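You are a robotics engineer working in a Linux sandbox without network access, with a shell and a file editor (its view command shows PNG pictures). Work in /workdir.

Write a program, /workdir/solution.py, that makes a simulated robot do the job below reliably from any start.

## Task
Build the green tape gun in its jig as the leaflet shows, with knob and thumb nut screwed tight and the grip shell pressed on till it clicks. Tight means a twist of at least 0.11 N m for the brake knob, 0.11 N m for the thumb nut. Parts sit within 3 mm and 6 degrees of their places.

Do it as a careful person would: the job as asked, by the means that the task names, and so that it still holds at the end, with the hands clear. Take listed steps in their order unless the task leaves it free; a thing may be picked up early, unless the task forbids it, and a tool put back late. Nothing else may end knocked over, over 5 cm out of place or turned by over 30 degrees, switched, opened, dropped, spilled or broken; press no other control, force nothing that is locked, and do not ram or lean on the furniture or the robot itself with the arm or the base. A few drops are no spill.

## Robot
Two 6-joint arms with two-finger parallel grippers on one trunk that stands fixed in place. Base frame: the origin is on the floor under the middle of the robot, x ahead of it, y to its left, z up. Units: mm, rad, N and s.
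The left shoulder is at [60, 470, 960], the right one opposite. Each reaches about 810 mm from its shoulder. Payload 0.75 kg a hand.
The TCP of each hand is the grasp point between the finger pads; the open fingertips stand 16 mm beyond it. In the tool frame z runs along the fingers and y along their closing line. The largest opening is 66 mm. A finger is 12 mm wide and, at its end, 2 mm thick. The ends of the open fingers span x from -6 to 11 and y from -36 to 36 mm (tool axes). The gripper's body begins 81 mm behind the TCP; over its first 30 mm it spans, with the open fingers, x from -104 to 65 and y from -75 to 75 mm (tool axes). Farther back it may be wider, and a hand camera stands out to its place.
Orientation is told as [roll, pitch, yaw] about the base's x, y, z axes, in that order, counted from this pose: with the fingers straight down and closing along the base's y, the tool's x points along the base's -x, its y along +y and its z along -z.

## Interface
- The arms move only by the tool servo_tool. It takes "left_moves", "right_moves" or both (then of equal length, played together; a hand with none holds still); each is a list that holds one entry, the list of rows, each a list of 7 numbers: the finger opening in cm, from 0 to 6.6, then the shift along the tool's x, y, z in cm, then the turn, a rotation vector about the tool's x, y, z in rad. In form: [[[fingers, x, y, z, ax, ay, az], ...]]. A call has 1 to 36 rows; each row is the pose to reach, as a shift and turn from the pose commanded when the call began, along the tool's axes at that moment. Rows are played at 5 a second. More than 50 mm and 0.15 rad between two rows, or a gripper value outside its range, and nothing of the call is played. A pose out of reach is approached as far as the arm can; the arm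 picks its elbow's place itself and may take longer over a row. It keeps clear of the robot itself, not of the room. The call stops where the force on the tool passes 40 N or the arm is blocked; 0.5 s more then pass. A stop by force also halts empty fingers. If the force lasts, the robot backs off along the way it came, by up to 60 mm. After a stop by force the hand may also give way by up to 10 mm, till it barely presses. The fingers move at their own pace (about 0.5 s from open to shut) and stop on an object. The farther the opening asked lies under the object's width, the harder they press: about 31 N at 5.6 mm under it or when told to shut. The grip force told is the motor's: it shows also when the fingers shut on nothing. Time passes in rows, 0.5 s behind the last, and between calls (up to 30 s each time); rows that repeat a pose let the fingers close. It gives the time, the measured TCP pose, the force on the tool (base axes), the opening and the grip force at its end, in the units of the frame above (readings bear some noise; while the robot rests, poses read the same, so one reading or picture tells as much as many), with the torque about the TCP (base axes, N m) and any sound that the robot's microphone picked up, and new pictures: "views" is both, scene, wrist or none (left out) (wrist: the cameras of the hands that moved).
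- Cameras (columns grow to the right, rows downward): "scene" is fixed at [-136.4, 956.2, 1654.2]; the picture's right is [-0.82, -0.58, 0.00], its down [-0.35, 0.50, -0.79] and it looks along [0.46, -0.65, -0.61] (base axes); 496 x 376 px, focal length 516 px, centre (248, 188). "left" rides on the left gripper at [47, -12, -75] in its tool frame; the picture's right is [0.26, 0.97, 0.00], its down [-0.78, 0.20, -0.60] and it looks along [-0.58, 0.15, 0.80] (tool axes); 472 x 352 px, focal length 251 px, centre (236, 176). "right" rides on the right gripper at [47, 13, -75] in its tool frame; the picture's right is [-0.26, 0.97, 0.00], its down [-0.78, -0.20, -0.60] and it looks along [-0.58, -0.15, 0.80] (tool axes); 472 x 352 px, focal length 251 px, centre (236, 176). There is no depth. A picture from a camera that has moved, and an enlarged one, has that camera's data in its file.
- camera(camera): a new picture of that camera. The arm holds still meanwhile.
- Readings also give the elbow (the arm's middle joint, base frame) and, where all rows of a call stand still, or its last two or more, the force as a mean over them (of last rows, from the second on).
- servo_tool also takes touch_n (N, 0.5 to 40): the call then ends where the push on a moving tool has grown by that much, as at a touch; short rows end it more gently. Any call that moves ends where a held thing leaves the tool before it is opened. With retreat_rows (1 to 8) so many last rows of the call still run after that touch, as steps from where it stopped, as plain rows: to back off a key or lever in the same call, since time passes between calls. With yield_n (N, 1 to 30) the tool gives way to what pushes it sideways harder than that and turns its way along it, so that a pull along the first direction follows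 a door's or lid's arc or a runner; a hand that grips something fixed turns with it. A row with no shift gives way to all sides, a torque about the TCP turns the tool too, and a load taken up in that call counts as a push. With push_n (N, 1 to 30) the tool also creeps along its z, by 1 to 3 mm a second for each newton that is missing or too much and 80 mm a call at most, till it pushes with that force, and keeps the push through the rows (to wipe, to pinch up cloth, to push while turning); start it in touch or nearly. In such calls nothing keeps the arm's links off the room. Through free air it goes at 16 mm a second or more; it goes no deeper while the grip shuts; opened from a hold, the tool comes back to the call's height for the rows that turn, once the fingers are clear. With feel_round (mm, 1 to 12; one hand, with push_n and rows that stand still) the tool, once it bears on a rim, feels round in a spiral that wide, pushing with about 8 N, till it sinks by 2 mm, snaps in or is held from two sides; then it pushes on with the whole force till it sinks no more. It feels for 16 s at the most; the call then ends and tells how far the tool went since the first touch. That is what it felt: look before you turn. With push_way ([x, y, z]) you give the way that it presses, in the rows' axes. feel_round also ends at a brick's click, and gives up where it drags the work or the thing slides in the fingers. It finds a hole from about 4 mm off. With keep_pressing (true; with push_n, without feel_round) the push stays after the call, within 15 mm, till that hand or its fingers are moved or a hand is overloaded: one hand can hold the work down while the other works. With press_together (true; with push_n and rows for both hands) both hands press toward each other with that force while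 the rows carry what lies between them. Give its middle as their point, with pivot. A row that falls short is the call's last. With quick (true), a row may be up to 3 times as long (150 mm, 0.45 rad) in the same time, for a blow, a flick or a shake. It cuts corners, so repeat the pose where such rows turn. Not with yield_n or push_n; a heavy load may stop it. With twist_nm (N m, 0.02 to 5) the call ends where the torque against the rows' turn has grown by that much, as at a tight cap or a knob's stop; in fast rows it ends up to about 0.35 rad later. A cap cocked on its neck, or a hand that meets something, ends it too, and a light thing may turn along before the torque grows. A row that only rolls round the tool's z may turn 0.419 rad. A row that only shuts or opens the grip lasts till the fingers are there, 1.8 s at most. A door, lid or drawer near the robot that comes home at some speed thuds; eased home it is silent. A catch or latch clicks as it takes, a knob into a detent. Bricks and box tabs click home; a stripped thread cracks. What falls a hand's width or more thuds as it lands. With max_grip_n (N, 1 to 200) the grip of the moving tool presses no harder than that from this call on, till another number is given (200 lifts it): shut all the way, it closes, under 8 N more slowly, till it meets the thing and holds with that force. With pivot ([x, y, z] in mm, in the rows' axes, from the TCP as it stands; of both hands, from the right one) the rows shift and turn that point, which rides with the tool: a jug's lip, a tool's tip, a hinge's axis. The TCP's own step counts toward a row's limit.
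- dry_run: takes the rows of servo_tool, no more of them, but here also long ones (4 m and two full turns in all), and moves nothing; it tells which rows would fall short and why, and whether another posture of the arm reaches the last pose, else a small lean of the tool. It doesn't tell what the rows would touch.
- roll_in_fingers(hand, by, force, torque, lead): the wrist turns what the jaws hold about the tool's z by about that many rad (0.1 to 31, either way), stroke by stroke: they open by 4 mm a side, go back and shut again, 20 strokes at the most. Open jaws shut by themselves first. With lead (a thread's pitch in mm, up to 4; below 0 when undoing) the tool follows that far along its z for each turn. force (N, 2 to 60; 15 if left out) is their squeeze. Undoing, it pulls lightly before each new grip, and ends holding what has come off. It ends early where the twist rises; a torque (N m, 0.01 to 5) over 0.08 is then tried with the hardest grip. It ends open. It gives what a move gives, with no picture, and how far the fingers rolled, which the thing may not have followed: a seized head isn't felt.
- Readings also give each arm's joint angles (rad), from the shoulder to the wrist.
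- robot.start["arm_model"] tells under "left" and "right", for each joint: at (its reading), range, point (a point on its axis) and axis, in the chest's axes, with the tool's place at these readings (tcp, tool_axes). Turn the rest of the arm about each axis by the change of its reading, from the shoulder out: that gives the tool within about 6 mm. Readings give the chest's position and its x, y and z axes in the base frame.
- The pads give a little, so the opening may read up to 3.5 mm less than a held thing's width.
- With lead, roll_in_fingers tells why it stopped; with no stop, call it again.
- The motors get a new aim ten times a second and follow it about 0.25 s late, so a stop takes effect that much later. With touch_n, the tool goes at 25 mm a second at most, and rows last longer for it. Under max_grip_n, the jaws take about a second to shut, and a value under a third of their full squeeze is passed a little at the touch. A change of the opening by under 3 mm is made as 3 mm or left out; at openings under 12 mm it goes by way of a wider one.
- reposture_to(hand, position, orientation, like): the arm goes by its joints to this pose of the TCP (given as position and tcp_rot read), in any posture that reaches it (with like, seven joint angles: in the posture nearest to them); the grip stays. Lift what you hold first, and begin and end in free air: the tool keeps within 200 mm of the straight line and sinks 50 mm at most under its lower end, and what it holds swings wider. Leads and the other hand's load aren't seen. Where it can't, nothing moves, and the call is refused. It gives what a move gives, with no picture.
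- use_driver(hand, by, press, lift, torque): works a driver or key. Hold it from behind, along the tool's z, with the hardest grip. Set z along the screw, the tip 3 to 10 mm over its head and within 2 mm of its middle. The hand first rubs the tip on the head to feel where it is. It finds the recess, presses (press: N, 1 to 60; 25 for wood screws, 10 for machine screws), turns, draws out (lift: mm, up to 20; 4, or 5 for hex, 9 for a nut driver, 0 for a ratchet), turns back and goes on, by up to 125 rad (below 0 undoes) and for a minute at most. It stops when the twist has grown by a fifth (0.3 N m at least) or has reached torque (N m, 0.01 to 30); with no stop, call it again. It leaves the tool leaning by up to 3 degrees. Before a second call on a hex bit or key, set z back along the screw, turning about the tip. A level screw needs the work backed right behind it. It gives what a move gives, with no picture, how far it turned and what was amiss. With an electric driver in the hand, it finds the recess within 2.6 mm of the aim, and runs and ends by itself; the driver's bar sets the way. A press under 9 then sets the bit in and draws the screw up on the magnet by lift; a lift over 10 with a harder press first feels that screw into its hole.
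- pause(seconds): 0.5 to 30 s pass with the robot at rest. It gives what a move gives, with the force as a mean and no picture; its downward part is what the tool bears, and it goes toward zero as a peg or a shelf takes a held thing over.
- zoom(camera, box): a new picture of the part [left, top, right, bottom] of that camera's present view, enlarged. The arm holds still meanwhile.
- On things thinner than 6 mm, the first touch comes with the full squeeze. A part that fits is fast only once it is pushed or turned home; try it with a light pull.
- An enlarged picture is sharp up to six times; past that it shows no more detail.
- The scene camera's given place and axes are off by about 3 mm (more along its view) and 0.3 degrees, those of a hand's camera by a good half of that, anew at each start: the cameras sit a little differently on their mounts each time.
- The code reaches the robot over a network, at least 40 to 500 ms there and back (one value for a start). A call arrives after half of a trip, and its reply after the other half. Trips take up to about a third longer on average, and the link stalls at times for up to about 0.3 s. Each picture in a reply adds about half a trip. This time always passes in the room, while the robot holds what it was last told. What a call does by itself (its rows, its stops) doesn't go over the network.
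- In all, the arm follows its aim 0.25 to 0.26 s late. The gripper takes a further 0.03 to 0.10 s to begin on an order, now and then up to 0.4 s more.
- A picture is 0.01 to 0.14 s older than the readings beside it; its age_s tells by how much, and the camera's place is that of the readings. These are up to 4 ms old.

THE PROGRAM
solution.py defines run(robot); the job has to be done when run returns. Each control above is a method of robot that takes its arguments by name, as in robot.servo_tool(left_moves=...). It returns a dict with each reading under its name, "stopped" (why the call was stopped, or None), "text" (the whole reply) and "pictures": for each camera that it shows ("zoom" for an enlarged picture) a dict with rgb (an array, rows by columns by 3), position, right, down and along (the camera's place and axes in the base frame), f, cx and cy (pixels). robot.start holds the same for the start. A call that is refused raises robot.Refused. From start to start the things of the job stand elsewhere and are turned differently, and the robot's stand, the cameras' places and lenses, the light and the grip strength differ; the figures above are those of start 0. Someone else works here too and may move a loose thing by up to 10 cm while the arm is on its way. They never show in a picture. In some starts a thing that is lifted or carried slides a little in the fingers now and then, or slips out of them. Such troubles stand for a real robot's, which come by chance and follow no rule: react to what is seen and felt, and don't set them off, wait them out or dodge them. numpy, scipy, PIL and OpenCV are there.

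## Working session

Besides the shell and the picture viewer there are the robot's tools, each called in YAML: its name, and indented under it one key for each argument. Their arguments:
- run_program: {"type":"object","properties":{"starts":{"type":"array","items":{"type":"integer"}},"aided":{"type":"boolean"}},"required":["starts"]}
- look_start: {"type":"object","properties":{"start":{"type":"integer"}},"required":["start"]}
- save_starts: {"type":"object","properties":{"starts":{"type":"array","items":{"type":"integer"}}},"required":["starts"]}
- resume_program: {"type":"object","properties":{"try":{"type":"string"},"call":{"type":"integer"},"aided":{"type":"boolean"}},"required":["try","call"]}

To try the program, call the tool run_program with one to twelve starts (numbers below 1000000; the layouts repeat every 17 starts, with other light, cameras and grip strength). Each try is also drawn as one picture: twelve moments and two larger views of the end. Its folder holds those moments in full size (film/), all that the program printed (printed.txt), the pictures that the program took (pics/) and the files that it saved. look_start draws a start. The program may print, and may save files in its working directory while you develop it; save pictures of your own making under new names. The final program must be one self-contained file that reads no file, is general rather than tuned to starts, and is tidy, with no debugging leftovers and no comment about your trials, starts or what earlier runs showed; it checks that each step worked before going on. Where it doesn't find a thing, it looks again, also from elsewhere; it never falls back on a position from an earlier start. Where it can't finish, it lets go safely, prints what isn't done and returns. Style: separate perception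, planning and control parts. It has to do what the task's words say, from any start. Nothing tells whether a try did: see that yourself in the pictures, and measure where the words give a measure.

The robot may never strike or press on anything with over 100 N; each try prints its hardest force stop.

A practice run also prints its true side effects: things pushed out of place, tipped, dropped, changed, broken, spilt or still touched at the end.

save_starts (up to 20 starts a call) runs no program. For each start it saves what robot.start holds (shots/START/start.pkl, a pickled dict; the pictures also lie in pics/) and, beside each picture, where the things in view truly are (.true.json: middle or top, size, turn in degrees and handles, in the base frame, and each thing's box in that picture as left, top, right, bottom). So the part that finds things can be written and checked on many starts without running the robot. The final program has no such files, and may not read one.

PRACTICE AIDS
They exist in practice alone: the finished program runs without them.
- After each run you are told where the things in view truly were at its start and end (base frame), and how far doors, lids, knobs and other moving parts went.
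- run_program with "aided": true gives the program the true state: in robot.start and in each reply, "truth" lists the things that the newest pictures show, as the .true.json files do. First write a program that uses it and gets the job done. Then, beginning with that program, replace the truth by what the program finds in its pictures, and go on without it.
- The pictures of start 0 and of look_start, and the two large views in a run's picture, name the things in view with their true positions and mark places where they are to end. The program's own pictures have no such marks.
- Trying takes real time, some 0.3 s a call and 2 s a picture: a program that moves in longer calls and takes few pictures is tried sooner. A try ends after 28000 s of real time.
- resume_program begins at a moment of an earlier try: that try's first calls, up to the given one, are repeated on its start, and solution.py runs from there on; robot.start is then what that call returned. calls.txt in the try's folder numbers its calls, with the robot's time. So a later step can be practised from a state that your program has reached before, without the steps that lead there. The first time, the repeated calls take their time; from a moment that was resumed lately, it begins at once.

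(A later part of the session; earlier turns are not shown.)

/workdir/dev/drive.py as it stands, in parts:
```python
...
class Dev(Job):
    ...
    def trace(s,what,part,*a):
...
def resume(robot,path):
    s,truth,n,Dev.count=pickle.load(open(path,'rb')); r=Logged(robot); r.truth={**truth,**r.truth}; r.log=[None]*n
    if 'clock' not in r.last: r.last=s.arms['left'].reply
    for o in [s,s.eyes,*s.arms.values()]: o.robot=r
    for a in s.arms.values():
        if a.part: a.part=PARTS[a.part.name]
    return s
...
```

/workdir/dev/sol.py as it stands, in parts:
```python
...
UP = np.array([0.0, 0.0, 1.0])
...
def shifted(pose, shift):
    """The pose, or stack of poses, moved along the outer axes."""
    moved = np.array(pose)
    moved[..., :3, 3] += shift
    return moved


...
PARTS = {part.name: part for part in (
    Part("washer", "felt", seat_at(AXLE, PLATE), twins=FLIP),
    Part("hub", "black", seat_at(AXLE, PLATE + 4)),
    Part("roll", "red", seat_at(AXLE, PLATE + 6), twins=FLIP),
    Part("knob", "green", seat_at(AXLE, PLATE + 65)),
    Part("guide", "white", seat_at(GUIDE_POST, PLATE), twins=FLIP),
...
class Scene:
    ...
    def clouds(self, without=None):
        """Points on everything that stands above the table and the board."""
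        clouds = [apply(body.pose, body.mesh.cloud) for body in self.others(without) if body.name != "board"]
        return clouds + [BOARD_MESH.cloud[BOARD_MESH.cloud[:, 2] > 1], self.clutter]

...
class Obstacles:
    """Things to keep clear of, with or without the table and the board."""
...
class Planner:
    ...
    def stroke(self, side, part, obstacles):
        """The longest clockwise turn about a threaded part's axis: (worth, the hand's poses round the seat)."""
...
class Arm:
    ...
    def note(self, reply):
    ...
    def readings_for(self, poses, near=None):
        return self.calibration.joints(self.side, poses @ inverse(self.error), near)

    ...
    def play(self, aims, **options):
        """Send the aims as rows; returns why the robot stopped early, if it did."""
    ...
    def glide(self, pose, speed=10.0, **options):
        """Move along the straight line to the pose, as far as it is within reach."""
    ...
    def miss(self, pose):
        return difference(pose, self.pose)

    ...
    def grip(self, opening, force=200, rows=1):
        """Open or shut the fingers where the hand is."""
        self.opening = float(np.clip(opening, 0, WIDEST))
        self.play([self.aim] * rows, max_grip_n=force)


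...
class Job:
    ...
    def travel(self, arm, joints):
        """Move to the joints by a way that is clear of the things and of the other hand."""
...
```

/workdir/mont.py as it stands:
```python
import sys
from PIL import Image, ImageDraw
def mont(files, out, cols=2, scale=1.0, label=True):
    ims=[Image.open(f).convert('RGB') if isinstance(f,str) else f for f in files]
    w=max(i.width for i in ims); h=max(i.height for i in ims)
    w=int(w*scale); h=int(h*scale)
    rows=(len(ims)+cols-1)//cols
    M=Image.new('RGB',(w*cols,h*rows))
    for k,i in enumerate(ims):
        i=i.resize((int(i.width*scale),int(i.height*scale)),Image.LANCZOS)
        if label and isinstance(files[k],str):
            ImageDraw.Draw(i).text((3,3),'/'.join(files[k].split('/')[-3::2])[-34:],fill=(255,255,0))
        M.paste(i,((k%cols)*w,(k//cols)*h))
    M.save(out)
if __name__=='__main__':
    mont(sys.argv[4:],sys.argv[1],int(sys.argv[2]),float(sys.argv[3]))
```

```bash
cd /workdir && cat src/50_planning.py src/60_control.py
```

```text
# ======================================================================
# Planning: grasps, clearance, routes from hand to hand, ways and strokes
# ======================================================================

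FINGERTIP = np.array([3.6, 0.0, 16.0])
WIDEST = 66.0
Grasp = namedtuple("Grasp", "pose width cost")
Option = namedtuple("Option", "cost side grasp pose opening")


def pinches(places, width, depths, pitches, turn=np.eye(3), sides=(0,), cost=0.0):
    """Grasps that close along the turned y axis, pitched about it, with the tips so deep past each place."""
    return [Grasp(rigid(turn, place) @ rigid(tool_rotation(side, pitch)) @ rigid(None, UP * depth - FINGERTIP), width,
                  cost + 0.3 * number + 0.12 * (max(depths) - depth))
            for number, place in enumerate(places) for depth in depths for pitch in pitches for side in sides]


def heights(*values):
    return [UP * value for value in values]


ABOVE, AROUND, BOTH = range(-60, 61, 10), range(-165, 181, 15), (0, 180)
GRASPS = {
    "washer": pinches(heights(2), 34, [4], ABOVE),
    "hub": pinches(heights(55), 22, [7], ABOVE),
    "roll": pinches([(0, 44.5, 40)], 13, [7], ABOVE, sides=BOTH),
    "knob": pinches(heights(8), 29.5, [5, 2], AROUND),
    "guide": pinches(heights(41, 30), 14, [7, 3.5], AROUND),
    "rubber": pinches(heights(40, 30), 30, [7], AROUND),
    "wiper": pinches(heights(40, 30), 13.8, [6], AROUND, sides=BOTH)
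    + pinches(heights(25.75), 51.5, [4, 1.5], AROUND, rot_x(90), BOTH, 1.0),
    "cheek": pinches([(x, 0, 3.5) for x in (0, 12, 24, 36)], 28, [5], ABOVE, sides=BOTH),
    "nut": pinches(heights(7.4), 24, [4.5, 2, 0], AROUND),
    "shell": pinches([(x, 0, 8) for x in (0, 16, -16, 32, -32)], 33, [4, 1], AROUND, sides=BOTH),
}
# Height of each part's underside where it meets its post, and how far above its seat it is let go.
ENTRY = dict(washer=78, hub=78, roll=78, knob=78, guide=61.5, rubber=74.4, wiper=61.5, cheek=74.4, nut=74.4, shell=33)
RELEASE = dict(washer=7, roll=18)
GRIP_HEIGHT = dict(knob=8.0, nut=8.0)
HOVER = 5.0


def equivalents(part, pose, step=15):
    """The poses in which the part would look and work the same."""
    turns = spin(2, np.radians(np.arange(0, 360, step) if part.round else [0]))
    return (pose @ np.array(part.twins)[:, None] @ turns).reshape(-1, 4, 4)


def hover_height(part):
    """How far above its seat a part is lined up."""
    return ENTRY[part.name] + HOVER - part.seat[2, 3]


def approach(poses):
    """The direction from which a hand comes down on a grasp."""
    return unit(UP - poses[..., :3, 2])


@functools.lru_cache(maxsize=None)
def hand_mesh(opening):
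    return Mesh(hand_solids(opening))


@functools.lru_cache(maxsize=None)
def hand_cloud(opening):
    """Points on a hand, with the room that each needs: little at the tips, more behind."""
    mesh = hand_mesh(opening)
    points = np.r_[mesh.corners, mesh.points, mesh.surface(2.5)[0]]
    margins = np.clip(1.4 + 0.06 * (FINGERTIP[2] - points[:, 2]), 1.4, 9.0)
    size = 2 ** np.round(np.log2(2 * margins))[:, None]
    kept = np.unique(np.c_[points // size, size], axis=0, return_index=True)[1]
    return points[kept], margins[kept]


class Obstacles:
    """Things to keep clear of, with or without the table and the board."""

    def __init__(self, clouds, floor=True):
        self.tree, self.floor = cKDTree(np.concatenate(clouds)), floor

    def clearance(self, poses, cloud):
        """For each pose, the least share of its margin that a point keeps clear (3 at most)."""
        points, margins = cloud
        places = poses[:, None, :3, 3] + points @ poses[:, :3, :3].transpose(0, 2, 1)
        shares = np.full(len(poses), 3.0)
        if self.floor:
            over = np.maximum((np.abs(places[..., :2]) - np.array(BOARD[:2]) / 2).max(-1), places[..., 2])
            shares = np.minimum(shares, (np.minimum(over, places[..., 2] - TABLE_TOP) / margins).min(1))
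        free = shares > 0.5
        for near, bound in ((margins < 4, 12.0), (margins >= 4, 27.0)):
            if near.any() and free.any():
                distances = self.tree.query(places[free][:, near], distance_upper_bound=bound)[0]
                shares[free] = np.minimum(shares[free], (distances / margins[near]).min(1))
                free = shares > 0.5
        return shares


def crowding(shares):
    """The cost of having only so much clearance."""
    return np.where(shares > 0.8, 2.0 / np.maximum(shares, 0.8) ** 2, np.inf)


class Planner:
    """Chooses which hand takes a part, how, and by what way it gets to its seat."""

    TURNS = Rotation.random(1500, 0).as_matrix()

    def __init__(self, calibration):
        self.calibration = calibration

    def strain(self, side, poses):
        """The cost of an arm's posture at each pose; infinite where out of reach."""
        joints = self.calibration.joints(side, poses)
        room = self.calibration.linkages[side].room(joints)
        cost = 0.12 / (np.maximum(room, 0) + 0.06) + 0.06 / (joints[..., 4] ** 2 + 0.015) + 0.15 * joints[..., 3] ** 2
        return np.where(room > 0.02, cost + 0.03 * joints[..., 5] ** 2, np.inf)

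    def best_options(self, side, grasps, poses, costs, obstacles, spares, ways):
        """For each grasp (row of poses), the cheapest pose that is clear along its way out."""
        options = []
        for grasp, row, cost, way in zip(grasps, poses, costs, ways):
            some = np.argsort(cost)[:min(10, np.isfinite(cost).sum())]
            best = Option(np.inf, side, grasp, None, None)
            for number, spare in enumerate(spares if len(some) else ()):
                opening = int(min(grasp.width + spare, WIDEST))
                shares = obstacles.clearance(row[some], hand_cloud(opening))
                for i in np.argsort(cost[some] + crowding(shares))[:2]:
                    extra = grasp.cost + cost[some[i]] + 0.8 * number
                    if extra + crowding(shares[i]) < best.cost:
                        out = np.array([shifted(row[some[i]], way[some[i]] * mm) for mm in (8, 18, 32)])
                        total = extra + crowding(min(shares[i], obstacles.clearance(out, hand_cloud(opening)).min()))
                        best = min(best, Option(total, side, grasp, row[some[i]], opening), key=lambda o: o.cost)
            options.append(best)
        return options

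    def picks(self, side, part, body, obstacles):
        """The best way to take the lying part with each of its grasps."""
        grasps = GRASPS[part.name]
        poses = equivalents(part, body.pose) @ np.array([grasp.pose for grasp in grasps])[:, None]
        lean = np.degrees(np.arccos(np.clip(-poses[..., 2, 2], -1, 1)))
        costs = self.strain(side, poses) + 0.3 * self.strain(side, shifted(poses, UP * 45)) + (lean / 60) ** 2
        costs[(lean > 70) | (np.abs(poses[..., 2, 1]) > 0.62)] = np.inf
        return self.best_options(side, grasps, poses, costs, obstacles, (18, 10), approach(poses))

    def seatings(self, side, part, grasps, obstacles):
        """The best way to put the part on its seat with each of the grasps."""
        seats = equivalents(part, part.seat, 10)
        poses = seats @ np.array([grasp.pose for grasp in grasps])[:, None]
        low = shifted(poses, UP * RELEASE.get(part.name, 0))
        lean = np.degrees(np.arccos(np.clip(-poses[..., 2, 2], -1, 1)))
        costs = self.strain(side, low) + self.strain(side, shifted(poses, UP * (hover_height(part) + 6))) + (lean / 70) ** 2
        costs[(lean > 70) | (np.abs(poses[..., 2, 1]) > 0.5)] = np.inf
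        return self.best_options(side, grasps, low, costs, obstacles, (9,), approach(low))

    def handovers(self, part, giver, grasp, takings):
        """Meetings of the hands, best first: (cost, giver's pose, taker's option)."""
        taker = SIDES[1 - SIDES.index(giver)]
        holder = Obstacles([apply(grasp.pose, hand_mesh(int(grasp.width + 4)).cloud)], floor=False)
        itself = Obstacles([part.mesh.cloud], floor=False)
        pairs = []
        for option in sorted((o for o in takings if np.isfinite(o.cost)), key=lambda o: o.cost)[:24]:
            opening = int(min(option.grasp.width + 14, WIDEST))
            poses = equivalents(part, np.eye(4), 30) @ option.grasp.pose
            shares = np.min([holder.clearance(poses @ rigid(None, -UP * back), hand_cloud(opening)) for back in (0, 12)], 0)
            if itself.clearance(poses[:1], hand_cloud(opening))[0] > 0.8:
                pairs += [(option.cost + 2 * crowding(share) + 0.6 * (1 + pose[:3, 2] @ grasp.pose[:3, 2]) ** 2, option, pose, opening)
                          for share, pose in zip(shares, poses) if share > 1.0]
        meetings = []
        for cost, option, pose, opening in sorted(pairs, key=lambda pair: pair[0])[:8]:
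            strain, place = self.meeting_place(giver, taker, inverse(grasp.pose) @ pose)
            if np.isfinite(strain):
                meetings.append((cost + strain, place, option._replace(pose=pose, opening=opening)))
        return sorted(meetings, key=lambda meeting: meeting[0])

    def meeting_place(self, giver, taker, relative):
        """The giver's pose over the board's near half at which both arms are most at ease."""
        middle = apply(self.calibration.base, [470, 0, 0])
        poses = np.tile(np.eye(4), (3, len(self.TURNS), 1, 1))
        poses[..., :3, :3] = self.TURNS
        poses[..., :3, 3] = np.array([[middle[0], middle[1] + y, 190] for y in (-70, 0, 70)])[:, None]
        poses = poses.reshape(-1, 4, 4)
        costs = 0.0
        for side, own in ((giver, poses), (taker, poses @ relative)):
            outward = own[:, 1, 2] * (1 if side == "left" else -1)
            costs = costs + 0.5 * (self.strain(side, own) + self.strain(side, own @ rigid(None, -UP * 50)))
            costs = costs + np.where((own[:, 2, 2] > 0.1) | (outward > -0.2), np.inf, 0.5 * own[:, 2, 2])
        return costs.min(), poses[costs.argmin()]

    def route(self, part, body, around, seat_around):
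        """The pick from which the part gets to its seat most easily; None if no hand can take it."""
        grasps = GRASPS[part.name]
        seatings = {side: self.seatings(side, part, grasps, seat_around) for side in SIDES}
        picks = [(pick, seating) for side in SIDES
                 for pick, seating in zip(self.picks(side, part, body, around), seatings[side]) if np.isfinite(pick.cost)]
        routes = [(pick.cost + seating.cost, pick) for pick, seating in picks]
        best = min([cost for cost, _ in routes], default=np.inf)
        for pick, _ in sorted(picks, key=lambda pair: pair[0].cost)[:6]:
            other = seatings[SIDES[1 - SIDES.index(pick.side)]]
            if pick.cost + min(option.cost for option in other) + 4 < best:
                routes += [(pick.cost + meeting[0] + 3, pick) for meeting in self.handovers(part, pick.side, pick.grasp, other)[:1]]
            routes.append((pick.cost + 100, pick))
        return min(routes, key=lambda route: route[0], default=(None, None))

    def way(self, side, first, last, cloud, obstacles):
        """Joints to pass through: the ends raised from the shoulder as little as keeps the hand clear."""
        ways = []
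        for rise in (0.0, 0.06, 0.12, 0.2, 0.3, 0.42):
            ends = np.array([first, last])
            tops = self.calibration.tool(side, ends)[:, 2, 3]
            ends[:, 1] -= np.maximum(rise - (tops - tops.min()) / 650, 0)
            stops = [first, *ends, last]
            between = np.concatenate([np.linspace(a, b, 2 + int(np.abs(b - a).max() / 0.05)) for a, b in zip(stops, stops[1:])])
            poses = self.calibration.tool(side, between)
            shares = obstacles.clearance(poses, cloud)
            apart = np.minimum(*(np.linalg.norm(poses[:, :3, 3] - poses[end, :3, 3], axis=1) for end in (0, -1)))
            needed = np.minimum(0.8 * min(shares[0], shares[-1], 1.5) + apart / 40, 2.5)
            ways.append(((shares - needed).min(), stops))
            if ways[-1][0] >= 0:
                break
        return max(ways, key=lambda way: way[0])[1]

    def stroke(self, side, part, obstacles):
        """The longest clockwise turn about a threaded part's axis: (worth, the hand's poses round the seat)."""
        headings = np.arange(270, -271, -5.0)
        opening = int(2 * part.mesh.corners[:, 0].max() + 12)
        best = (0.0, None)
        for grasp in pinches(heights(GRIP_HEIGHT[part.name]), 0, [4], range(-55, 61, 5)):
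            poses = part.seat @ spin(2, np.radians(headings)) @ grasp.pose
            joints = self.calibration.joints(side, poses)
            good = np.isfinite(self.strain(side, poses) + self.strain(side, shifted(poses, UP * 14)))
            good &= (np.abs(joints[:, 4]) > 0.22) & (np.abs(joints[:, 3]) < 1.5)
            good[1:] &= np.abs(np.diff(joints, axis=0)).max(1) < 0.3
            run = longest_run(good)
            if run.stop - run.start > best[0]:
                poses = poses[run]
                poses = poses[longest_run(obstacles.clearance(poses, hand_cloud(opening)) > 1.1)]
                spare = max(len(poses) - 31, 0)
                poses = poses[spare // 2:len(poses) - (spare + 1) // 2]
                best = max(best, (len(poses) * (0.6 - 0.4 * grasp.pose[2, 2]), poses), key=lambda entry: entry[0])
        return best


def longest_run(flags):
    """The slice of the longest stretch of true flags."""
    changes = np.flatnonzero(np.diff(np.r_[0, flags, 0])).reshape(-1, 2)
    return slice(*max(changes, key=lambda run: run[1] - run[0], default=(0, 0)))
# ======================================================================
# Control: soft arms, moved so that their readings arrive where they should
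# ======================================================================


def eased(steps):
    """Shares of a move for about so many full steps, starting and ending gently."""
    speeds = np.r_[0.4, np.ones(max(int(np.ceil(steps - 1.0)), 1)), 0.45, 0.15]
    return np.cumsum(speeds) / speeds.sum()


class Arm:
    """One arm and its gripper.  Poses are true ones, in the work frame."""

    SAG = np.array([0, 32, 32, 0, 0, 0]) / 1000
    FRICTION = np.array([1.7, 15, 8.5, 3, 3.5, 4]) / 1000

    def __init__(self, robot, side, calibration):
        self.robot, self.side, self.calibration = robot, side, calibration
        self.linkage = calibration.linkages[side]
        self.note(robot.start)
        self.aim = self.goal = self.joints
        self.sense, self.trim = np.zeros((2, 6))
        self.unsure = True
        self.error = np.eye(4)
        self.opening = WIDEST
        self.part = self.held = None

    def note(self, reply):
        turn = Rotation.from_euler("xyz", reply[self.side + "_tcp_rot"]).as_matrix() @ TOOL_DOWN
        rough = np.array(reply[self.side + "_joint angles"])[Linkage.MOVING]
        joints = self.linkage.solve(rigid(turn, reply[self.side + "_position"]), rough)
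        self.joints = joints if np.abs(joints - rough).max() < 0.03 else rough
        self.width = reply[self.side + "_grip_width"]
        self.force = np.array(reply[self.side + "_contact_force"])
        self.torque = np.array(reply[self.side + "_wrist_torque"])
        self.reply = reply

    def pose_at(self, joints):
        return self.calibration.tool(self.side, joints) @ self.error

    @property
    def pose(self):
        return self.pose_at(self.joints)

    def seen_at(self, pose):
        self.error = inverse(self.calibration.tool(self.side, self.joints)) @ pose

    def readings_for(self, poses, near=None):
        return self.calibration.joints(self.side, poses @ inverse(self.error), near)

    def jump(self, joints):
        """Go by the robot's own joint move, which also tells exactly what the arm aims at."""
        pose = self.linkage.forward(joints)
        self.note(self.robot.reposture_to(
            hand=self.side, position=pose[:3, 3].tolist(), like=np.insert(joints, 2, 0).tolist(),
            orientation=Rotation.from_matrix(pose[:3, :3] @ TOOL_DOWN).as_euler("xyz").tolist()))
        self.aim, self.goal, self.unsure = joints, self.joints, False
        self.sense, self.trim = np.zeros((2, 6))

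    def subdivided(self, aims):
        """The aims, with more put in wherever a step is longer than a row may be."""
        rows = [self.aim]
        for aim in aims:
            mm, degrees = gap(*self.linkage.forward(np.array([rows[-1], aim])))
            rows.extend(np.linspace(rows[-1], aim, 2 + int(max(mm / 42, degrees / 7.5, np.abs(aim - rows[-1]).max() / 0.2)))[1:])
        return np.array(rows[1:])

    def play(self, aims, **options):
        """Send the aims as rows; returns why the robot stopped early, if it did."""
        aims = self.subdivided(aims)
        while len(aims):
            moves = inverse(self.linkage.forward(self.aim)) @ self.linkage.forward(aims[:36])
            turns = Rotation.from_matrix(moves[:, :3, :3]).as_rotvec()
            count = np.r_[np.linalg.norm(turns, axis=1) > 2.6, True].argmax()
            rows = np.c_[np.full(len(moves), self.opening), moves[:, :3, 3]] / 10
            self.note(self.robot.servo_tool(**{self.side + "_moves": [np.c_[rows, turns][:count].tolist()]}, **options))
            if self.reply["stopped"]:
                self.aim = self.goal = self.joints
                self.trim = self.SAG * self.linkage.loads(self.joints) - self.FRICTION * self.sense
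                self.unsure = True
                return self.reply["stopped"]
            self.aim, aims = aims[count - 1], aims[count:]
        return None

    def follow(self, path, fade=False, **options):
        """Lead the readings along the path, allowing for gravity and friction."""
        aims = []
        for joints, share in zip(path, np.linspace(1, 0, len(path) + 1)[1:]):
            self.sense = np.clip(self.sense + (joints - self.goal) / 0.003, -1, 1)
            self.goal = joints
            aims.append(joints - self.SAG * self.linkage.loads(joints) + self.FRICTION * self.sense
                        + self.trim * (share if fade else 1))
        self.trim = self.trim * (not fade)
        return self.play(aims, **options)

    def sweep(self, stops, speed=30.0):
        """Move by the joints through the stops, at most speed mm to a row."""
        fine = np.concatenate([np.linspace(a, b, 12) for a, b in zip(stops, stops[1:])])
        poses = self.linkage.forward(fine)
        steps = [max(mm, 6 * degrees, 300 * np.abs(turn).max()) / speed + 1e-6
                 for (mm, degrees), turn in zip(map(gap, poses, poses[1:]), np.diff(fine, axis=0))]
        along = np.r_[0, np.cumsum(steps)]
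        return self.follow(np.array([np.interp(eased(along[-1]) * along[-1], along, angles) for angles in fine.T]).T, True)

    def glide(self, pose, speed=10.0, **options):
        """Move along the straight line to the pose, as far as it is within reach."""
        first = self.pose_at(self.goal)
        mm, degrees = gap(first, pose)
        path = [self.goal]
        for share in eased(max(mm, 4 * degrees) / speed):
            joints = self.readings_for(blend(first, pose, share), path[-1])
            if self.linkage.room(joints) < -0.05:
                break
            path.append(joints)
        return self.follow(path[1:], **options) if len(path) > 1 else "out of reach"

    def miss(self, pose):
        return difference(pose, self.pose)

    def settle(self, pose, way, tolerance):
        """Come to the pose from the given way, and again with a corrected aim until it is met."""
        self.glide(pose)
        for _ in range(4):
            miss = self.miss(pose)[:3]
            if np.linalg.norm(miss - 0.6 * (miss @ way) * way) < tolerance:
                break
            joints = self.goal
            self.trim = self.trim + 0.6 * difference_in_joints(self, joints)
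            out = np.nan_to_num(self.readings_for(shifted(pose, 14 * way), joints) - joints)
            back = np.where(out < 0, -1, 1) * np.clip(np.abs(out), [0.007, 0.016, 0.016, 0.014, 0.014, 0.014], 0.05)
            self.follow([joints + back * share for share in (0.6, 1, 1, 0.65, 0.3, 0.08, 0)])

    def grip(self, opening, force=200, rows=1):
        """Open or shut the fingers where the hand is."""
        self.opening = float(np.clip(opening, 0, WIDEST))
        self.play([self.aim] * rows, max_grip_n=force)


def difference_in_joints(arm, joints):
    return np.clip(joints - arm.joints, -0.03, 0.03)
```

```bash
cd /workdir && cat src/80_job.py dev/drive.py dev/harness.py solution.py build.py; ls dev runs
```

```text
# ======================================================================
# The job
# ======================================================================

# Base-frame views for the left arm (x, y, z, heading, lean); the right arm mirrors them.
PARK = (330, 430, 1020, 0, 0)
SURVEY = [(330, 430, 990, -70, 5), (500, 430, 1010, -70, 5), (410, 320, 1050, -10, -20),
          (480, 220, 980, 50, 0), (340, 130, 1000, -30, -10), (440, 170, 1010, -55, 0)]
SEARCH_ORDER = ("roll", "hub", "shell", "cheek", "wiper", "rubber", "knob", "washer", "nut", "guide")
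SQUEEZE = dict(washer=8, hub=25, roll=30, knob=15, guide=15, rubber=15, wiper=20, cheek=25, nut=15, shell=28)


class Setback(Exception):
    """A step did not work out; the part has to be looked for and tried again."""


class Job:
    def __init__(self, robot):
        self.robot = robot
        self.calibration = Calibration(robot.start)
        self.scene = Scene()
        self.eyes = Eyes(robot, self.calibration, self.scene)
        self.planner = Planner(self.calibration)
        self.arms = {side: Arm(robot, side, self.calibration) for side in SIDES}

    # ---- getting about

    def other(self, arm):
        return self.arms[SIDES[1 - SIDES.index(arm.side)]]

    @staticmethod
    def posture(arm, view):
        x, y, z, heading, lean = view
        sign = 1 if arm.side == "left" else -1
        return arm.linkage.solve(rigid(tool_rotation(sign * heading, lean), [x, sign * y, z]))

    def travel(self, arm, joints):
        """Move to the joints by a way that is clear of the things and of the other hand."""
        if arm.unsure:
            arm.jump(arm.aim)
        points, margins = hand_cloud(int(arm.width if arm.part else max(arm.width, arm.opening)))
        if arm.part:
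            load = apply(arm.held, arm.part.mesh.cloud[::12])
            points, margins = np.r_[points, load], np.r_[margins, np.full(len(load), 6.0)]
        other = self.other(arm)
        around = Obstacles(self.scene.clouds() + [apply(other.pose, hand_mesh(int(other.width)).cloud)])
        arm.sweep(self.planner.way(arm.side, arm.goal, joints, (points, margins), around), 22 if arm.part else 32)

    def park(self, arm):
        joints = self.posture(arm, PARK)
        if np.abs(joints - arm.goal).max() > 0.1:
            self.travel(arm, joints)

    # ---- finding things

    def survey(self):
        """Look the table over, and learn where the board, the cameras and the hands truly are."""
        views = []
        for arm in self.arms.values():
            arm.jump(self.posture(arm, PARK))
        for arm in self.arms.values():
            for view in SURVEY:
                arm.sweep([arm.goal, self.posture(arm, view)], 36)
                views.append((arm.side, self.eyes.picture(arm.side), arm.joints, arm.width))
            arm.sweep([arm.goal, self.posture(arm, PARK)], 36)
        for side in SIDES:
            own = [(picture, width) for hand, picture, _, width in views if hand == side]
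            fit_mount(self.calibration.mounts[side], own)
            tints = [self.eyes.shot(side, picture, None, width).wood_tint() for picture, width in own]
            self.eyes.woods[side] = np.median([tint for tint in tints if tint is not None], axis=0)
        shots = [self.eyes.shot(side, picture, self.calibration.camera(side, joints), width)
                 for side, picture, joints, width in views]
        self.calibration.anchor(self.calibration.board @ find_board(shots))
        for _ in range(2):
            done = [sighting[1] for sighting in self.calibration.sightings]
            for shot, (side, _, joints, _) in zip(shots[::-1], views[::-1]):
                if not any(joints is other for other in done):
                    shot.camera = self.calibration.camera(side, joints)
                    self.eyes.register(side, joints, [shot])
        for shot in shots:
            shot.camera.prior = None
        self.scene.note_surroundings(shots)
        return shots

    def find_parts(self, shots):
        for name in SEARCH_ORDER:
            body = find_part(PARTS[name], shots, self.scene.others(name))
            if body is not None:
                self.scene.put(PARTS[name], body.pose)
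        self.scene.note_clutter(shots)

    def refit(self, part, pose, shots, spread):
        """The part's pose in close shots, and the share of its edges that were found."""
        body = Placed(pose, spread, part.mesh, part.name)
        others = self.scene.others(part.name)
        fit(shots[:1], [body], others, 14)
        return body.pose, support_of(fit(shots, [body], others, 5))

    def see_held(self, arm, focus=None):
        """Measure how the part lies in the hand."""
        part = arm.part
        body = Placed(arm.pose @ arm.held, None, part.mesh, part.name)
        centre = apply(body.pose, part.mesh.centre)
        focus = centre if focus is None else (centre + focus) / 2
        shots = self.eyes.look(arm, focus, part.mesh.radius + np.linalg.norm(focus - centre) + 6, [body])
        pose, support = self.refit(part, arm.pose @ arm.held, shots, certainty(2.5, 6))
        arm.held = inverse(arm.pose) @ pose
        self.trace("held", part, shots, pose, support)

    def trace(self, *what):
        pass

    # ---- handling

    def pick(self, part, option):
        arm = self.arms[option.side]
        self.park(self.other(arm))
        pose = self.scene.bodies[part.name].pose
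        hold = inverse(pose) @ option.pose
        way = approach(option.pose)
        arm.opening = option.opening
        self.travel(arm, arm.readings_for(shifted(option.pose, 40 * way)))
        shots = self.eyes.look(arm, apply(pose, part.mesh.centre), part.mesh.radius + 10)
        pose, support = self.refit(part, pose, shots, certainty(2.5, 3))
        self.trace("lying", part, shots, pose, support)
        self.scene.put(part, pose)
        target = pose @ hold
        arm.settle(shifted(target, 14 * way), way, 1.5)
        arm.glide(target, 6)
        self.trace("at grasp", part, arm.miss(target))
        arm.grip(0, SQUEEZE[part.name], 7)
        arm.part, arm.held = part, inverse(arm.pose) @ pose
        del self.scene.bodies[part.name]
        arm.glide(shifted(arm.pose_at(arm.goal), UP * 45), 8)
        self.see_held(arm)

    def line_up(self, arm, height):
        """Hold the part exactly over its seat, at the height."""
        part = arm.part
        for _ in range(4):
            self.see_held(arm, part.seat[:3, 3] * [1, 1, 0] + UP * ENTRY[part.name])
            pose = arm.pose @ arm.held
            seat = nearest_equivalent(part, part.seat, pose)
            target = shifted(seat, UP * height) @ inverse(arm.held)
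            miss = mouth_of(part, shifted(seat, UP * height)) - mouth_of(part, pose)
            self.trace("line up", part, miss, gap(seat, pose)[1])
            if np.linalg.norm(miss[:2]) < 0.8 and gap(seat, pose)[1] < 1.5:
                break
            arm.settle(target, UP, 0.7)
        return seat

    def seat(self, arm, option):
        part = arm.part
        height = hover_height(part)
        self.park(self.other(arm))
        self.travel(arm, arm.readings_for(shifted(option.pose, UP * (height + 18 - RELEASE.get(part.name, 0)))))
        arm.glide(shifted(option.pose, UP * (height - RELEASE.get(part.name, 0))), 6)
        seat = self.line_up(arm, height)
        top = shifted(seat, UP * height) @ inverse(arm.held)
        for depth in (HOVER + 4, HOVER + 10, height - RELEASE.get(part.name, 0)):
            target = shifted(top, -UP * min(depth, height - RELEASE.get(part.name, 0)))
            stopped = arm.glide(target, 4, touch_n=8)
            self.trace("down", part, depth, arm.miss(target), arm.force, stopped)
            if stopped:
                break

    def let_go(self, arm):
        part = arm.part
        arm.grip(arm.width + 11, rows=3)
        arm.part = None
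        self.scene.put(part, part.seat)
        arm.glide(shifted(arm.pose_at(arm.goal), 45 * approach(arm.pose)), 8)

    def check(self, arm, part):
        arm.grip(WIDEST)
        shots = self.eyes.look(arm, apply(part.seat, part.mesh.centre), part.mesh.radius + 10)
        pose, support = self.refit(part, part.seat, shots, certainty(3, 5))
        self.trace("seated", part, shots, pose, support)


def nearest_equivalent(part, pose, present):
    """Of the poses equivalent to the first, the one turned least from the present one."""
    turns = [pose @ twin for twin in part.twins]
    if part.round:
        turns = [rigid(rotation_between(present[:3, 2], turn[:3, 2]) @ present[:3, :3], turn[:3, 3]) for turn in turns]
    return min(turns, key=lambda turn: gap(turn, present)[1])


def mouth_of(part, pose):
    """The middle of the face that points down."""
    return apply(pose, UP * (0 if pose[2, 2] > 0 else part.height))
import sys,os,time,pickle
sys.path.insert(0,'/workdir/dev')
from data import *
from harness import Logged
import sol
np.set_printoptions(precision=1,suppress=True,linewidth=220)
class Dev(Job):
    count=0
    def truth(s,part):
        t=s.robot.truth.get(NAMES[part.name]); b=s.robot.truth.get('tape gun board')
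        return None if t is None or b is None else (np.array(t['centre'])-[*b['centre'][:2],754],t['tilt'],t['yaw'])
    def trace(s,what,part,*a):
        head=f"[{len(s.robot.log)} {s.robot.last['clock']:.0f}s] {what} {part.name if part else ''}"
        if a and isinstance(a[0],list) and isinstance(a[0][0],Shot):
            shots,pose,support=a[:3]; Dev.count+=1; b=Placed(pose,None,part.mesh,part.name)
            for i,sh in enumerate(shots): overlay(sh,[b]+s.scene.fixed,s.scene.others(part.name),g=.7).save(f'v{Dev.count:03d}{"ab"[i%2]}_{what}_{part.name}.jpg',quality=88)
            pickle.dump(dict(name=part.name,what=what,pose=pose,truth=s.truth(part),shots=[dict(rgb=np.round(np.exp(sh.log)-18).astype('uint8'),f=sh.f,cx=sh.middle[0]+.5,cy=sh.middle[1]+.5,free=np.packbits(sh.free),wood=sh.wood) for sh in shots],camera=shots[0].camera.pose,expected=shots[0].camera.expected,others={b.name:b.pose for b in s.scene.others(part.name)}),open(f'v{Dev.count:03d}.pkl','wb'))
            arm=[x for x in s.arms.values() if x.part is part]
            print(head,f'v{Dev.count} sup {support:.2f} at',apply(pose,part.mesh.centre),f'tilt {angle_between(pose[:3,2],UP):.1f}','truth',s.truth(part),'cam',np.round(gap(shots[0].camera.pose,shots[0].camera.expected),1),
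                  *( ['in hand',apply(arm[0].held,part.mesh.centre),arm[0].held[:3,2].round(2).tolist(),'w',arm[0].width] if arm else []),*a[3:],flush=True)
        else:
            print(head,*[(x*[1,1,1,57.3,57.3,57.3] if isinstance(x,np.ndarray) and x.shape==(6,) else round(x,2) if isinstance(x,float) else x[:90] if isinstance(x,str) else x) for x in a],flush=True)
    def checkpoint(s,name):
        r=s.robot; objs=[s,s.eyes,*s.arms.values()]
        for o in objs: o.robot=None
        for a in s.arms.values(): a.reply={k:v for k,v in a.reply.items() if k!='pictures'}
        pickle.dump((s,r.truth,len(r.log),Dev.count),open(f'cp_{name}.pkl','wb'))
        for o in objs: o.robot=r
        print('checkpoint',name,'call',len(r.log),f'cpu {time.process_time():.0f}',flush=True)
def resume(robot,path):
    s,truth,n,Dev.count=pickle.load(open(path,'rb')); r=Logged(robot); r.truth={**truth,**r.truth}; r.log=[None]*n
    if 'clock' not in r.last: r.last=s.arms['left'].reply
    for o in [s,s.eyes,*s.arms.values()]: o.robot=r
    for a in s.arms.values():
        if a.part: a.part=PARTS[a.part.name]
    return s
def labelled(job,layout):
    Lb=pickle.load(open('/workdir/dev/labels.pkl','rb')); run=[r for r in Lb if int(r.split('start')[1])%17==layout][0]
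    for n in PARTS: job.scene.put(PARTS[n],Lb[run][n])
"""development wrapper: logs every call"""
import pickle,time,numpy as np
class Logged:
    def __init__(s,robot):
        s._r=robot; s.start=robot.start; s.Refused=robot.Refused; s.log=[]; s.truth={}; s.last=robot.start; s.tag=None; s._note(robot.start)
    def _note(s,r):
        for t in r.get('truth',[]) or []: s.truth[t['name']]=t
    def __getattr__(s,name):
        f=getattr(s._r,name)
        def g(**k):
            r=f(**k); s._note(r)
            if 'left_position' in r: s.last=r
            s.log.append(dict(name=name,k=k,r=r,tag=s.tag,state={a:b for a,b in s.last.items() if a not in('pictures','truth','text','arm_model')}))
            return r
        return g
    def save(s,f='log.pkl',**more): pickle.dump(dict(start=s.start,log=s.log,truth=s.truth,**more),open(f,'wb'))
import sys; sys.path.insert(0,'/workdir/dev')
from drive import *
def run(robot):
    job=resume(robot,'/workdir/runs/012_start2/cp_placed.pkl'); n='knob'; part=PARTS[n]; arm=job.arms['left']
    w,P=job.planner.stroke(arm.side,part,Obstacles(job.scene.clouds(n))); rise=6.2
    arm.opening=42; job.travel(arm,arm.readings_for(shifted(P[0],UP*(rise+25))))
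    def st(t,T): job.trace(t,None,arm.miss(T),'F',arm.force,'Tz',float(arm.torque[2]),'w',arm.width,arm.reply['stopped'] or '',[l for l in arm.reply['text'].split('\n') if not l.startswith(('left','right','chest','clock'))],job.truth(part))
    for k in range(20):
        Q=shifted(P,UP*rise); arm.settle(Q[0],UP,1.5); st('start',Q[0])
        if k%3==0:
            shots=job.eyes.look(arm,part.seat[:3,3]+UP*(rise+4),30); pose,su=job.refit(part,shifted(part.seat,UP*rise),shots,certainty([.5,.5,2],.2)); job.trace('screw',part,shots,pose,su)
        arm.grip(0,10,6); st('shut',Q[0])
        path=arm.readings_for(Q); m=len(path)//2
        arm.follow(path[1:m]); st('mid',Q[m-1]); arm.follow(path[m:],views='wrist'); st('end',Q[-1]); rise=job.truth(part)[0][2]-76
        arm.grip(42,rows=2); arm.follow(np.r_[path[::-2],path[:1]])
    job.checkpoint('screwed')
import glob,sys
def code(): return ''.join(open(f).read().rstrip()+'\n\n\n' for f in sorted(glob.glob('/workdir/src/*.py'))).rstrip()+'\n'
if __name__=='__main__':
    open(sys.argv[1] if len(sys.argv)>1 else '/workdir/dev/sol.py','w').write(code())
dev:
__pycache__
ba.py
c1.py
c2.py
c3.py
c4.py
c5.py
c6.py
c7.py
c8.py
c9.py
cams.pkl
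colours.pkl
data.py
drive.py
dv.py
e1.py
e2.py
e3.py
harness.py
k.py
labels.pkl
ld.py
p1.py
p2.py
p3.py
par.json
pm.py
sag.py
sol.py
survey.pkl
t1.py
t2.py
t3.py
t4.py
t5.py
t6.py
t7.py
t8.py
worlds.pkl

runs:
002_start0
003_start0
004_start1
004_start8
005_start1
006_start9
007_start9
008_start17
008_start18
008_start19
009_start20
009_start21
009_start22
009_start23
009_start24
009_start26
009_start27
009_start29
009_start31
009_start32
009_start33
010_start2
011_start2
012_start2
013_start2
```

```bash
cd /workdir && head -40 runs/013_start2/printed.txt | cut -c1-220; ls runs/013_start2 | head -30; cat dev/data.py | head -60; cat dev/p2.py
```

```text
[140 293s] start  [ 0.5  0.5 -0.5  0.3 -0.3 -0.1] F [ 1.  -0.3  0.9] Tz 0.02 w 41.9  [] (array([46., 76., 82.]), 0, -132.0)
[142 293s] screw knob v22 sup 0.77 at [46.  75.5 83.3] tilt 0.0 truth (array([46., 76., 82.]), 0, -132.0) cam [0. 0.]
[143 297s] shut  [ 0.9 -0.3  5.9  0.3 -0.4  0.1] F [-3.1  4.8  0.1] Tz -0.04 w 29.3  [] (array([45., 76., 83.]), 0, -132.0)
[144 300s] mid  [ 1.4 -1.3  6.3 -0.7 -0.4 -0. ] F [ 6.5 -5.4 -2.4] Tz 0.04 w 29.3  [] (array([46., 76., 82.]), 0, 168.0)
[145 304s] end  [ 0.3 -1.4  5.  -0.5  0.2 -0.1] F [-6.1  4.4 -1.6] Tz 0.05 w 29.3  [] (array([44., 75., 83.]), 1, 98.0)
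[150 318s] start  [ 0.8 -0.5  2.9 -0.3 -0.4  0. ] F [-3.5  4.4  1. ] Tz 0.02 w 42.3  [] (array([45., 76., 82.]), 0, 98.0)
[151 321s] shut  [ 0.4 -0.2  3.9 -0.5 -0.1 -0.1] F [-2.4  1.6  1. ] Tz -0.04 w 29.4  [] (array([45., 76., 82.]), 0, 98.0)
[152 324s] mid  [ 0.7 -0.9  4.  -0.9 -0.2  0.2] F [ 5.3 -3.7 -2.4] Tz 0.02 w 29.4  [] (array([46., 76., 82.]), 0, 38.0)
[153 328s] end  [ 0.3 -0.8  3.7 -0.6  0.6  0.3] F [-6.7  2.4 -3.2] Tz 0.07 w 29.4  [] (array([45., 76., 82.]), 0, -33.0)
[156 337s] start  [ 0.2  0.2  0.1 -0.1 -0.1 -0.2] F [-5.6  8.3  1. ] Tz -0.01 w 42.4  [] (array([45., 76., 82.]), 0, -33.0)
[157 340s] shut  [ 1.2  0.2  8.8 -0.5 -0.5  0.4] F [ 4.8 -5.1  0.1] Tz 0.04 w 29.1  [] (array([45., 76., 82.]), 0, -33.0)
[158 344s] mid  [ 1.2 -1.6  8.6 -0.9 -0.4  0.6] F [ 6.1 -4.5 -3.5] Tz 0.0 w 29.2  [] (array([46., 76., 82.]), 0, -93.0)
[159 347s] end  [ 1.3 -0.7  4.8 -0.5  0.3  0.5] F [-7.7  4.1 -4.1] Tz 0.05 w 29.3  [] (array([43., 74., 85.]), 2, -162.0)
[162 357s] start  [-0.  -0.2  3.1 -0.3 -0.3  0.1] F [-2.1  2.6 -0.8] Tz -0.01 w 42.3  [] (array([45., 76., 81.]), 0, -163.0)
[164 357s] screw knob v23 sup 0.78 at [45.7 75.5 81.8] tilt 0.0 truth (array([45., 76., 81.]), 0, -163.0) cam [0. 0.]
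[165 361s] shut  [-0.7 -0.  -3.1 -0.4  0.2  0. ] F [ 2.8 -4.1  2.7] Tz 0.02 w 29.3  [] (array([46., 76., 81.]), 0, -163.0)
[166 365s] mid  [-0.9 -0.  -3.  -0.3  0.1  0.1] F [ 2.4 -1.8  2.7] Tz -0.01 w 29.3  [] (array([46., 75., 81.]), 0, 137.0)
[167 368s] end  [-0.8 -0.  -2.4 -0.2  0.6  0.4] F [-6.4  3.   0.4] Tz 0.06 w 29.3  [] (array([46., 75., 81.]), 0, 67.0)
[171 380s] start  [-0.3  0.4 -2.7  0.2  0.1 -0.1] F [-1.6  0.6  1.2] Tz 0.04 w 42.3  [] (array([46., 75., 81.]), 0, 67.0)
[172 383s] shut  [ 0.7  0.3  1.8 -0.3 -0.1 -0. ] F [-4.5  4.3  0. ] Tz -0.03 w 29.4  [] (array([46., 76., 81.]), 0, 67.0)
[173 386s] mid  [-0.2 -0.9  1.4 -0.6 -0.1  0.1] F [ 2.1 -1.8 -1.2] Tz 0.02 w 29.4  [] (array([47., 75., 81.]), 1, 7.0)
[174 390s] end  [-0.1 -1.2  0.7 -0.4  0.4  0.7] F [-8.   3.3 -3.1] Tz 0.06 w 29.4  [] (array([45., 75., 82.]), 0, -64.0)
[179 404s] start  [-0.3  0.4  0.5  0.3  0.2  0.1] F [ 2.8 -1.5  0.8] Tz 0.05 w 42.4  [] (array([45., 75., 81.]), 0, -65.0)
[180 408s] shut  [-0.4 -0.   1.   0.1  0.3 -0. ] F [-1.6  2.2  0.8] Tz -0.03 w 29.0  [] (array([45., 75., 81.]), 0, -65.0)
[181 411s] mid  [-0.4 -0.1  1.1 -0.5 -0.1  0.3] F [ 4.8 -4.  -2.1] Tz 0.0 w 29.0  [] (array([46., 75., 80.]), 0, -125.0)
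[182 414s] end  [-0.8  0.2  1.4 -0.4  0.5 -0.1] F [-7.   4.2 -1.9] Tz 0.05 w 29.0  [] (array([46., 75., 80.]), 0, 165.0)
[188 431s] start  [-0.9 -0.  -0.6  0.2  0.2  0.2] F [-1.7  1.4  1. ] Tz -0.04 w 42.0  [] (array([46., 75., 80.]), 0, 165.0)
[190 431s] screw knob v24 sup 0.67 at [46.5 75.3 82.3] tilt 0.0 truth (array([46., 75., 80.]), 0, 165.0) cam [0. 0.]
[191 435s] shut  [ 0.7  0.6  2.6 -0.4 -0.2  0.4] F [-6.3  7.5  0.5] Tz -0.04 w 29.4  [] (array([46., 76., 80.]), 0, 165.0)
[192 438s] mid  [ 0.3 -1.2  2.4 -0.6 -0.2  0.2] F [ 2.1 -1.9 -2.3] Tz 0.04 w 29.4  [] (array([47., 75., 80.]), 1, 105.0)
[193 442s] end  [-0.9 -1.6  3.  -0.5  0.5  0.2] F [-7.9  5.  -2.9] Tz 0.06 w 29.4  [] (array([45., 75., 80.]), 0, 36.0)
[196 452s] start  [-0.4  0.6 -2.3  0.   0.2  0.4] F [-6.8  6.7  0.2] Tz -0.02 w 42.4  [] (array([45., 76., 80.]), 0, 36.0)
[197 455s] shut  [ 0.3  0.2  4.9 -0.1 -0.1  0.2] F [ 3.  -3.4  0.7] Tz 0.02 w 29.4  [] (array([45., 75., 80.]), 0, 35.0)
[198 458s] mid  [ 0.2 -0.5  4.7 -0.7 -0.2  0.3] F [ 5.1 -3.9 -3.4] Tz 0.04 w 29.4  [] (array([46., 75., 80.]), 0, -25.0)
[199 462s] end  [-0.1 -0.3  3.4 -0.6  0.3  0.5] F [-7.4  3.1 -3.3] Tz 0.1 w 29.4  [] (array([45., 75., 81.]), 1, -95.0)
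[203 474s] start  [ 0.1  0.3  1.9 -0.1 -0.2  0.4] F [ 1.2 -0.5  1.5] Tz 0.07 w 42.4  [] (array([46., 76., 79.]), 0, -96.0)
[204 477s] shut  [ 1.6  0.5  9.4 -0.4 -0.4  0.4] F [-1.7  2.4 -0.3] Tz -0.08 w 29.0  [] (array([45., 76., 80.]), 0, -97.0)
[205 480s] mid  [ 2.1 -1.8  9.2 -0.9 -0.3  0.4] F [ 6.  -4.4 -3.3] Tz 0.01 w 29.0  [] (array([45., 76., 79.]), 0, -157.0)
[206 484s] end  [ 0.4 -1.5  6.1 -0.6  0.2  0.5] F [-7.3  3.7 -2.3] Tz 0.01 w 29.1  [] (array([44., 74., 83.]), 2, 133.0)
[212 500s] start  [ 0.5  0.4 -0.3  0.1 -0.1  0.1] F [-1.7  2.4  0.3] Tz 0.03 w 42.1  [] (array([45., 76., 79.]), 0, 133.0)
calls.txt
cp_screwed.pkl
film
film.png
pics
printed.txt
solution.py
v022.pkl
v022a_screw_knob.jpg
v022b_screw_knob.jpg
v023.pkl
v023a_screw_knob.jpg
v023b_screw_knob.jpg
v024.pkl
v024a_screw_knob.jpg
v024b_screw_knob.jpg
v025.pkl
v025a_screw_knob.jpg
v025b_screw_knob.jpg
v026.pkl
v026a_screw_knob.jpg
v026b_screw_knob.jpg
v027.pkl
v027a_screw_knob.jpg
v027b_screw_knob.jpg
v028.pkl
v028a_screw_knob.jpg
v028b_screw_knob.jpg
from sol import *
import pickle,glob,time,sys
from PIL import Image
sys.path.insert(0,'/workdir')
from mont import mont
np.set_printoptions(precision=1,suppress=True,linewidth=200)
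NAMES={'washer':'felt washer','hub':'tape hub','roll':'red tape roll','knob':'brake knob','guide':'guide roller','rubber':'rubber roller','wiper':'tape wiper','cheek':'cheek plate','nut':'thumb nut','shell':'grip shell'}
RUNS=sorted(glob.glob('/workdir/runs/00[89]*'))
def reading(L,st,h): return L.solve(rigid(Rotation.from_euler('xyz',st[h+'_tcp_rot']).as_matrix()@TOOL_DOWN,st[h+'_position']))
def load(run):
    d=pickle.load(open(run+'/log.pkl','rb')); d['pics']=[]; last={}
    for e in d['log']:
        if 'h' in e: last[e['h']]=np.sign(e['q1']-e['q0'])
        for n,p in e['r'].get('pictures',{}).items(): d['pics'].append(dict(p,cam=e['k'].get('camera',n),tag=e['tag'],state=e['state'],sense=last.get(e['k'].get('camera'))))
    f=d['truth']['tape gun frame']['centre']; d['board']=np.array([round(f[0]-9,-0),f[1]+11,754.])
    return d
def overlay(shot,bodies,others=(),scale=1,g=.8):
    im=cv2.resize((255*(np.clip(np.exp(shot.log)-18,0,255)/255)**g).astype('uint8'),None,fx=scale,fy=scale,interpolation=cv2.INTER_CUBIC)
    for b in bodies:
        ids=visible_edges(shot,b,list(bodies)+list(others),spacing=3,limit=3000)[0]
        for p in shot.project(apply(shot.relative(b),b.mesh.points[ids])):
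            x,y=np.round((p+.5)*scale-.5).astype(int); w=2 if scale>1.5 else 1; im[y:y+w,x:x+w]=(255,0,255)
    return Image.fromarray(im)

def pose_error(part,a,b):
    out=[]
    for t in part.twins:
        c=b@t; d=np.linalg.norm(apply(a,part.mesh.centre)-apply(c,part.mesh.centre))
        out.append((angle_between(a[:3,2],c[:3,2]) if part.round else gap(a,c)[1],d))
    return min(out)[::-1]
def shots(P):
    S=[]
    for p in P:
        s=Shot(p,Placed(p['pose'])); s.cover([x.moved(inverse(p['mount'])) for x in finger_solids(p['state'][p['cam']+'_grip_width'])]); S.append(s)
    for h in SIDES:
        w=np.median([t for t in (s.wood_tint() for s,p in zip(S,P) if p['cam']==h) if t is not None],0)
        for s,p in zip(S,P):
            if p['cam']==h: s.wood=w
    return S
from data import *
Lb=pickle.load(open('labels.pkl','rb')); W=pickle.load(open('worlds.pkl','rb'))
def world(lay,n):
    run=[r for r in W if int(r.split('start')[1])%17==lay][0]; lp,lc,cl,board,st=W[run]
    C=Calibration(st); C.anchor(rigid(None,board)); Pl=Planner(C)
    leaf=apply(lp,Mesh([Solid(lc[:6].reshape(2,3,3),'paper',False)]).cloud); names=list(PARTS)
    bodies={m:PARTS[m].seat if names.index(m)<names.index(n) else Lb[run][m] for m in PARTS}
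    cl_=[BOARD_MESH.cloud[BOARD_MESH.cloud[:,2]>1],FRAME_MESH.cloud,leaf]+[apply(bodies[m],PARTS[m].mesh.cloud) for m in PARTS if m!=n]
    return Pl,bodies[n],Obstacles(cl_+[apply(bodies[n],PARTS[n].mesh.cloud)]),Obstacles(cl_),board
if __name__=='__main__':
  for lay,n in((0,'guide'),(0,'wiper'),(10,'wiper'),(1,'shell'),(5,'shell'),(7,'shell'),(14,'shell'),(4,'shell'),(10,'shell'),(4,'knob')):
    Pl,pose,o,so,board=world(lay,n); part=PARTS[n]; G=GRASPS[n]
    P=(equivalents(part,pose)@np.array([g.pose for g in G])[:,None]).reshape(-1,4,4); ok=np.isfinite(Pl.strain('right',P))&(P[:,2,2]<-.3)
    c=apply(pose,part.mesh.centre); print(lay,n,'centre',c,'dist',np.linalg.norm((c+board)[:2]-[60,-470]).round(),'radial',np.degrees(np.arctan2(c[1]+board[1]+470,c[0]+board[0]-60)).round(),'x',pose[:3,0],'z',pose[:3,2],'IK ok',ok.sum(), 'lift ok',np.isfinite(Pl.strain('right',shifted(P[ok],UP*45))).sum())
    w=np.repeat([g.width for g in G],len(P)//len(G))[ok]
    if ok.any(): print('    best clearance',np.sort([o.clearance(p[None],hand_cloud(int(min(66,x+10))))[0] for p,x in zip(P[ok],w)])[::-1][:5], 'seat',[round(min(s.cost for s in Pl.seatings(h,part,G,so)),1) for h in SIDES])
```

View /workdir/start0/pics/000_scene.png

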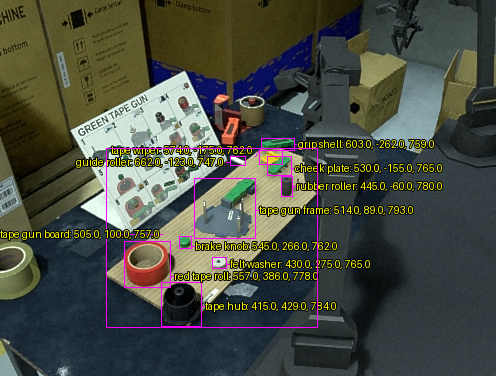

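```bash
cd /workdir && cat > solution.py <<'EOF'
import sys; sys.path.insert(0,'/workdir/dev')
from drive import *
def run(robot):
    job=resume(robot,'/workdir/runs/012_start2/cp_placed.pkl'); n='knob'; part=PARTS[n]; arm=job.arms['left']
    w,P=job.planner.stroke(arm.side,part,Obstacles(job.scene.clouds(n))); rise=6.2
    print('joints',arm.readings_for(P[[0,len(P)//2,-1]]).round(2).tolist())
    arm.opening=42; job.travel(arm,arm.readings_for(shifted(P[0],UP*(rise+45))))
    def st(t,T): job.trace(t,None,arm.miss(T),'dq',1000*(arm.joints-arm.goal),'F',arm.force,'w',arm.width,arm.reply['stopped'] or '')
    Q=shifted(P[0],UP*(rise+25))
    for k in range(2):
        arm.glide(Q); st('glide',Q)
        arm.play([arm.aim]*3); st('hold',Q)
        arm.play([arm.aim]*6); st('hold',Q)
        arm.note(job.robot.pause(seconds=3)); st('pause',Q)
        arm.grip(20,10,6); st('shut air',Q)
        arm.grip(42,10,6); st('open air',Q)
        arm.glide(shifted(Q,UP*20))
    Q=shifted(P[0],UP*rise)
    for k in range(2):
        arm.glide(Q); st('glide',Q)
        arm.play([arm.aim]*6); st('hold',Q)
        arm.grip(33,10,6); st('near',Q)
        arm.grip(0,10,6); st('shut',Q)
        arm.grip(42,10,6); st('open',Q)
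        arm.glide(shifted(Q,UP*20))
EOF
python3 build.py
```

```text
(no output)
```

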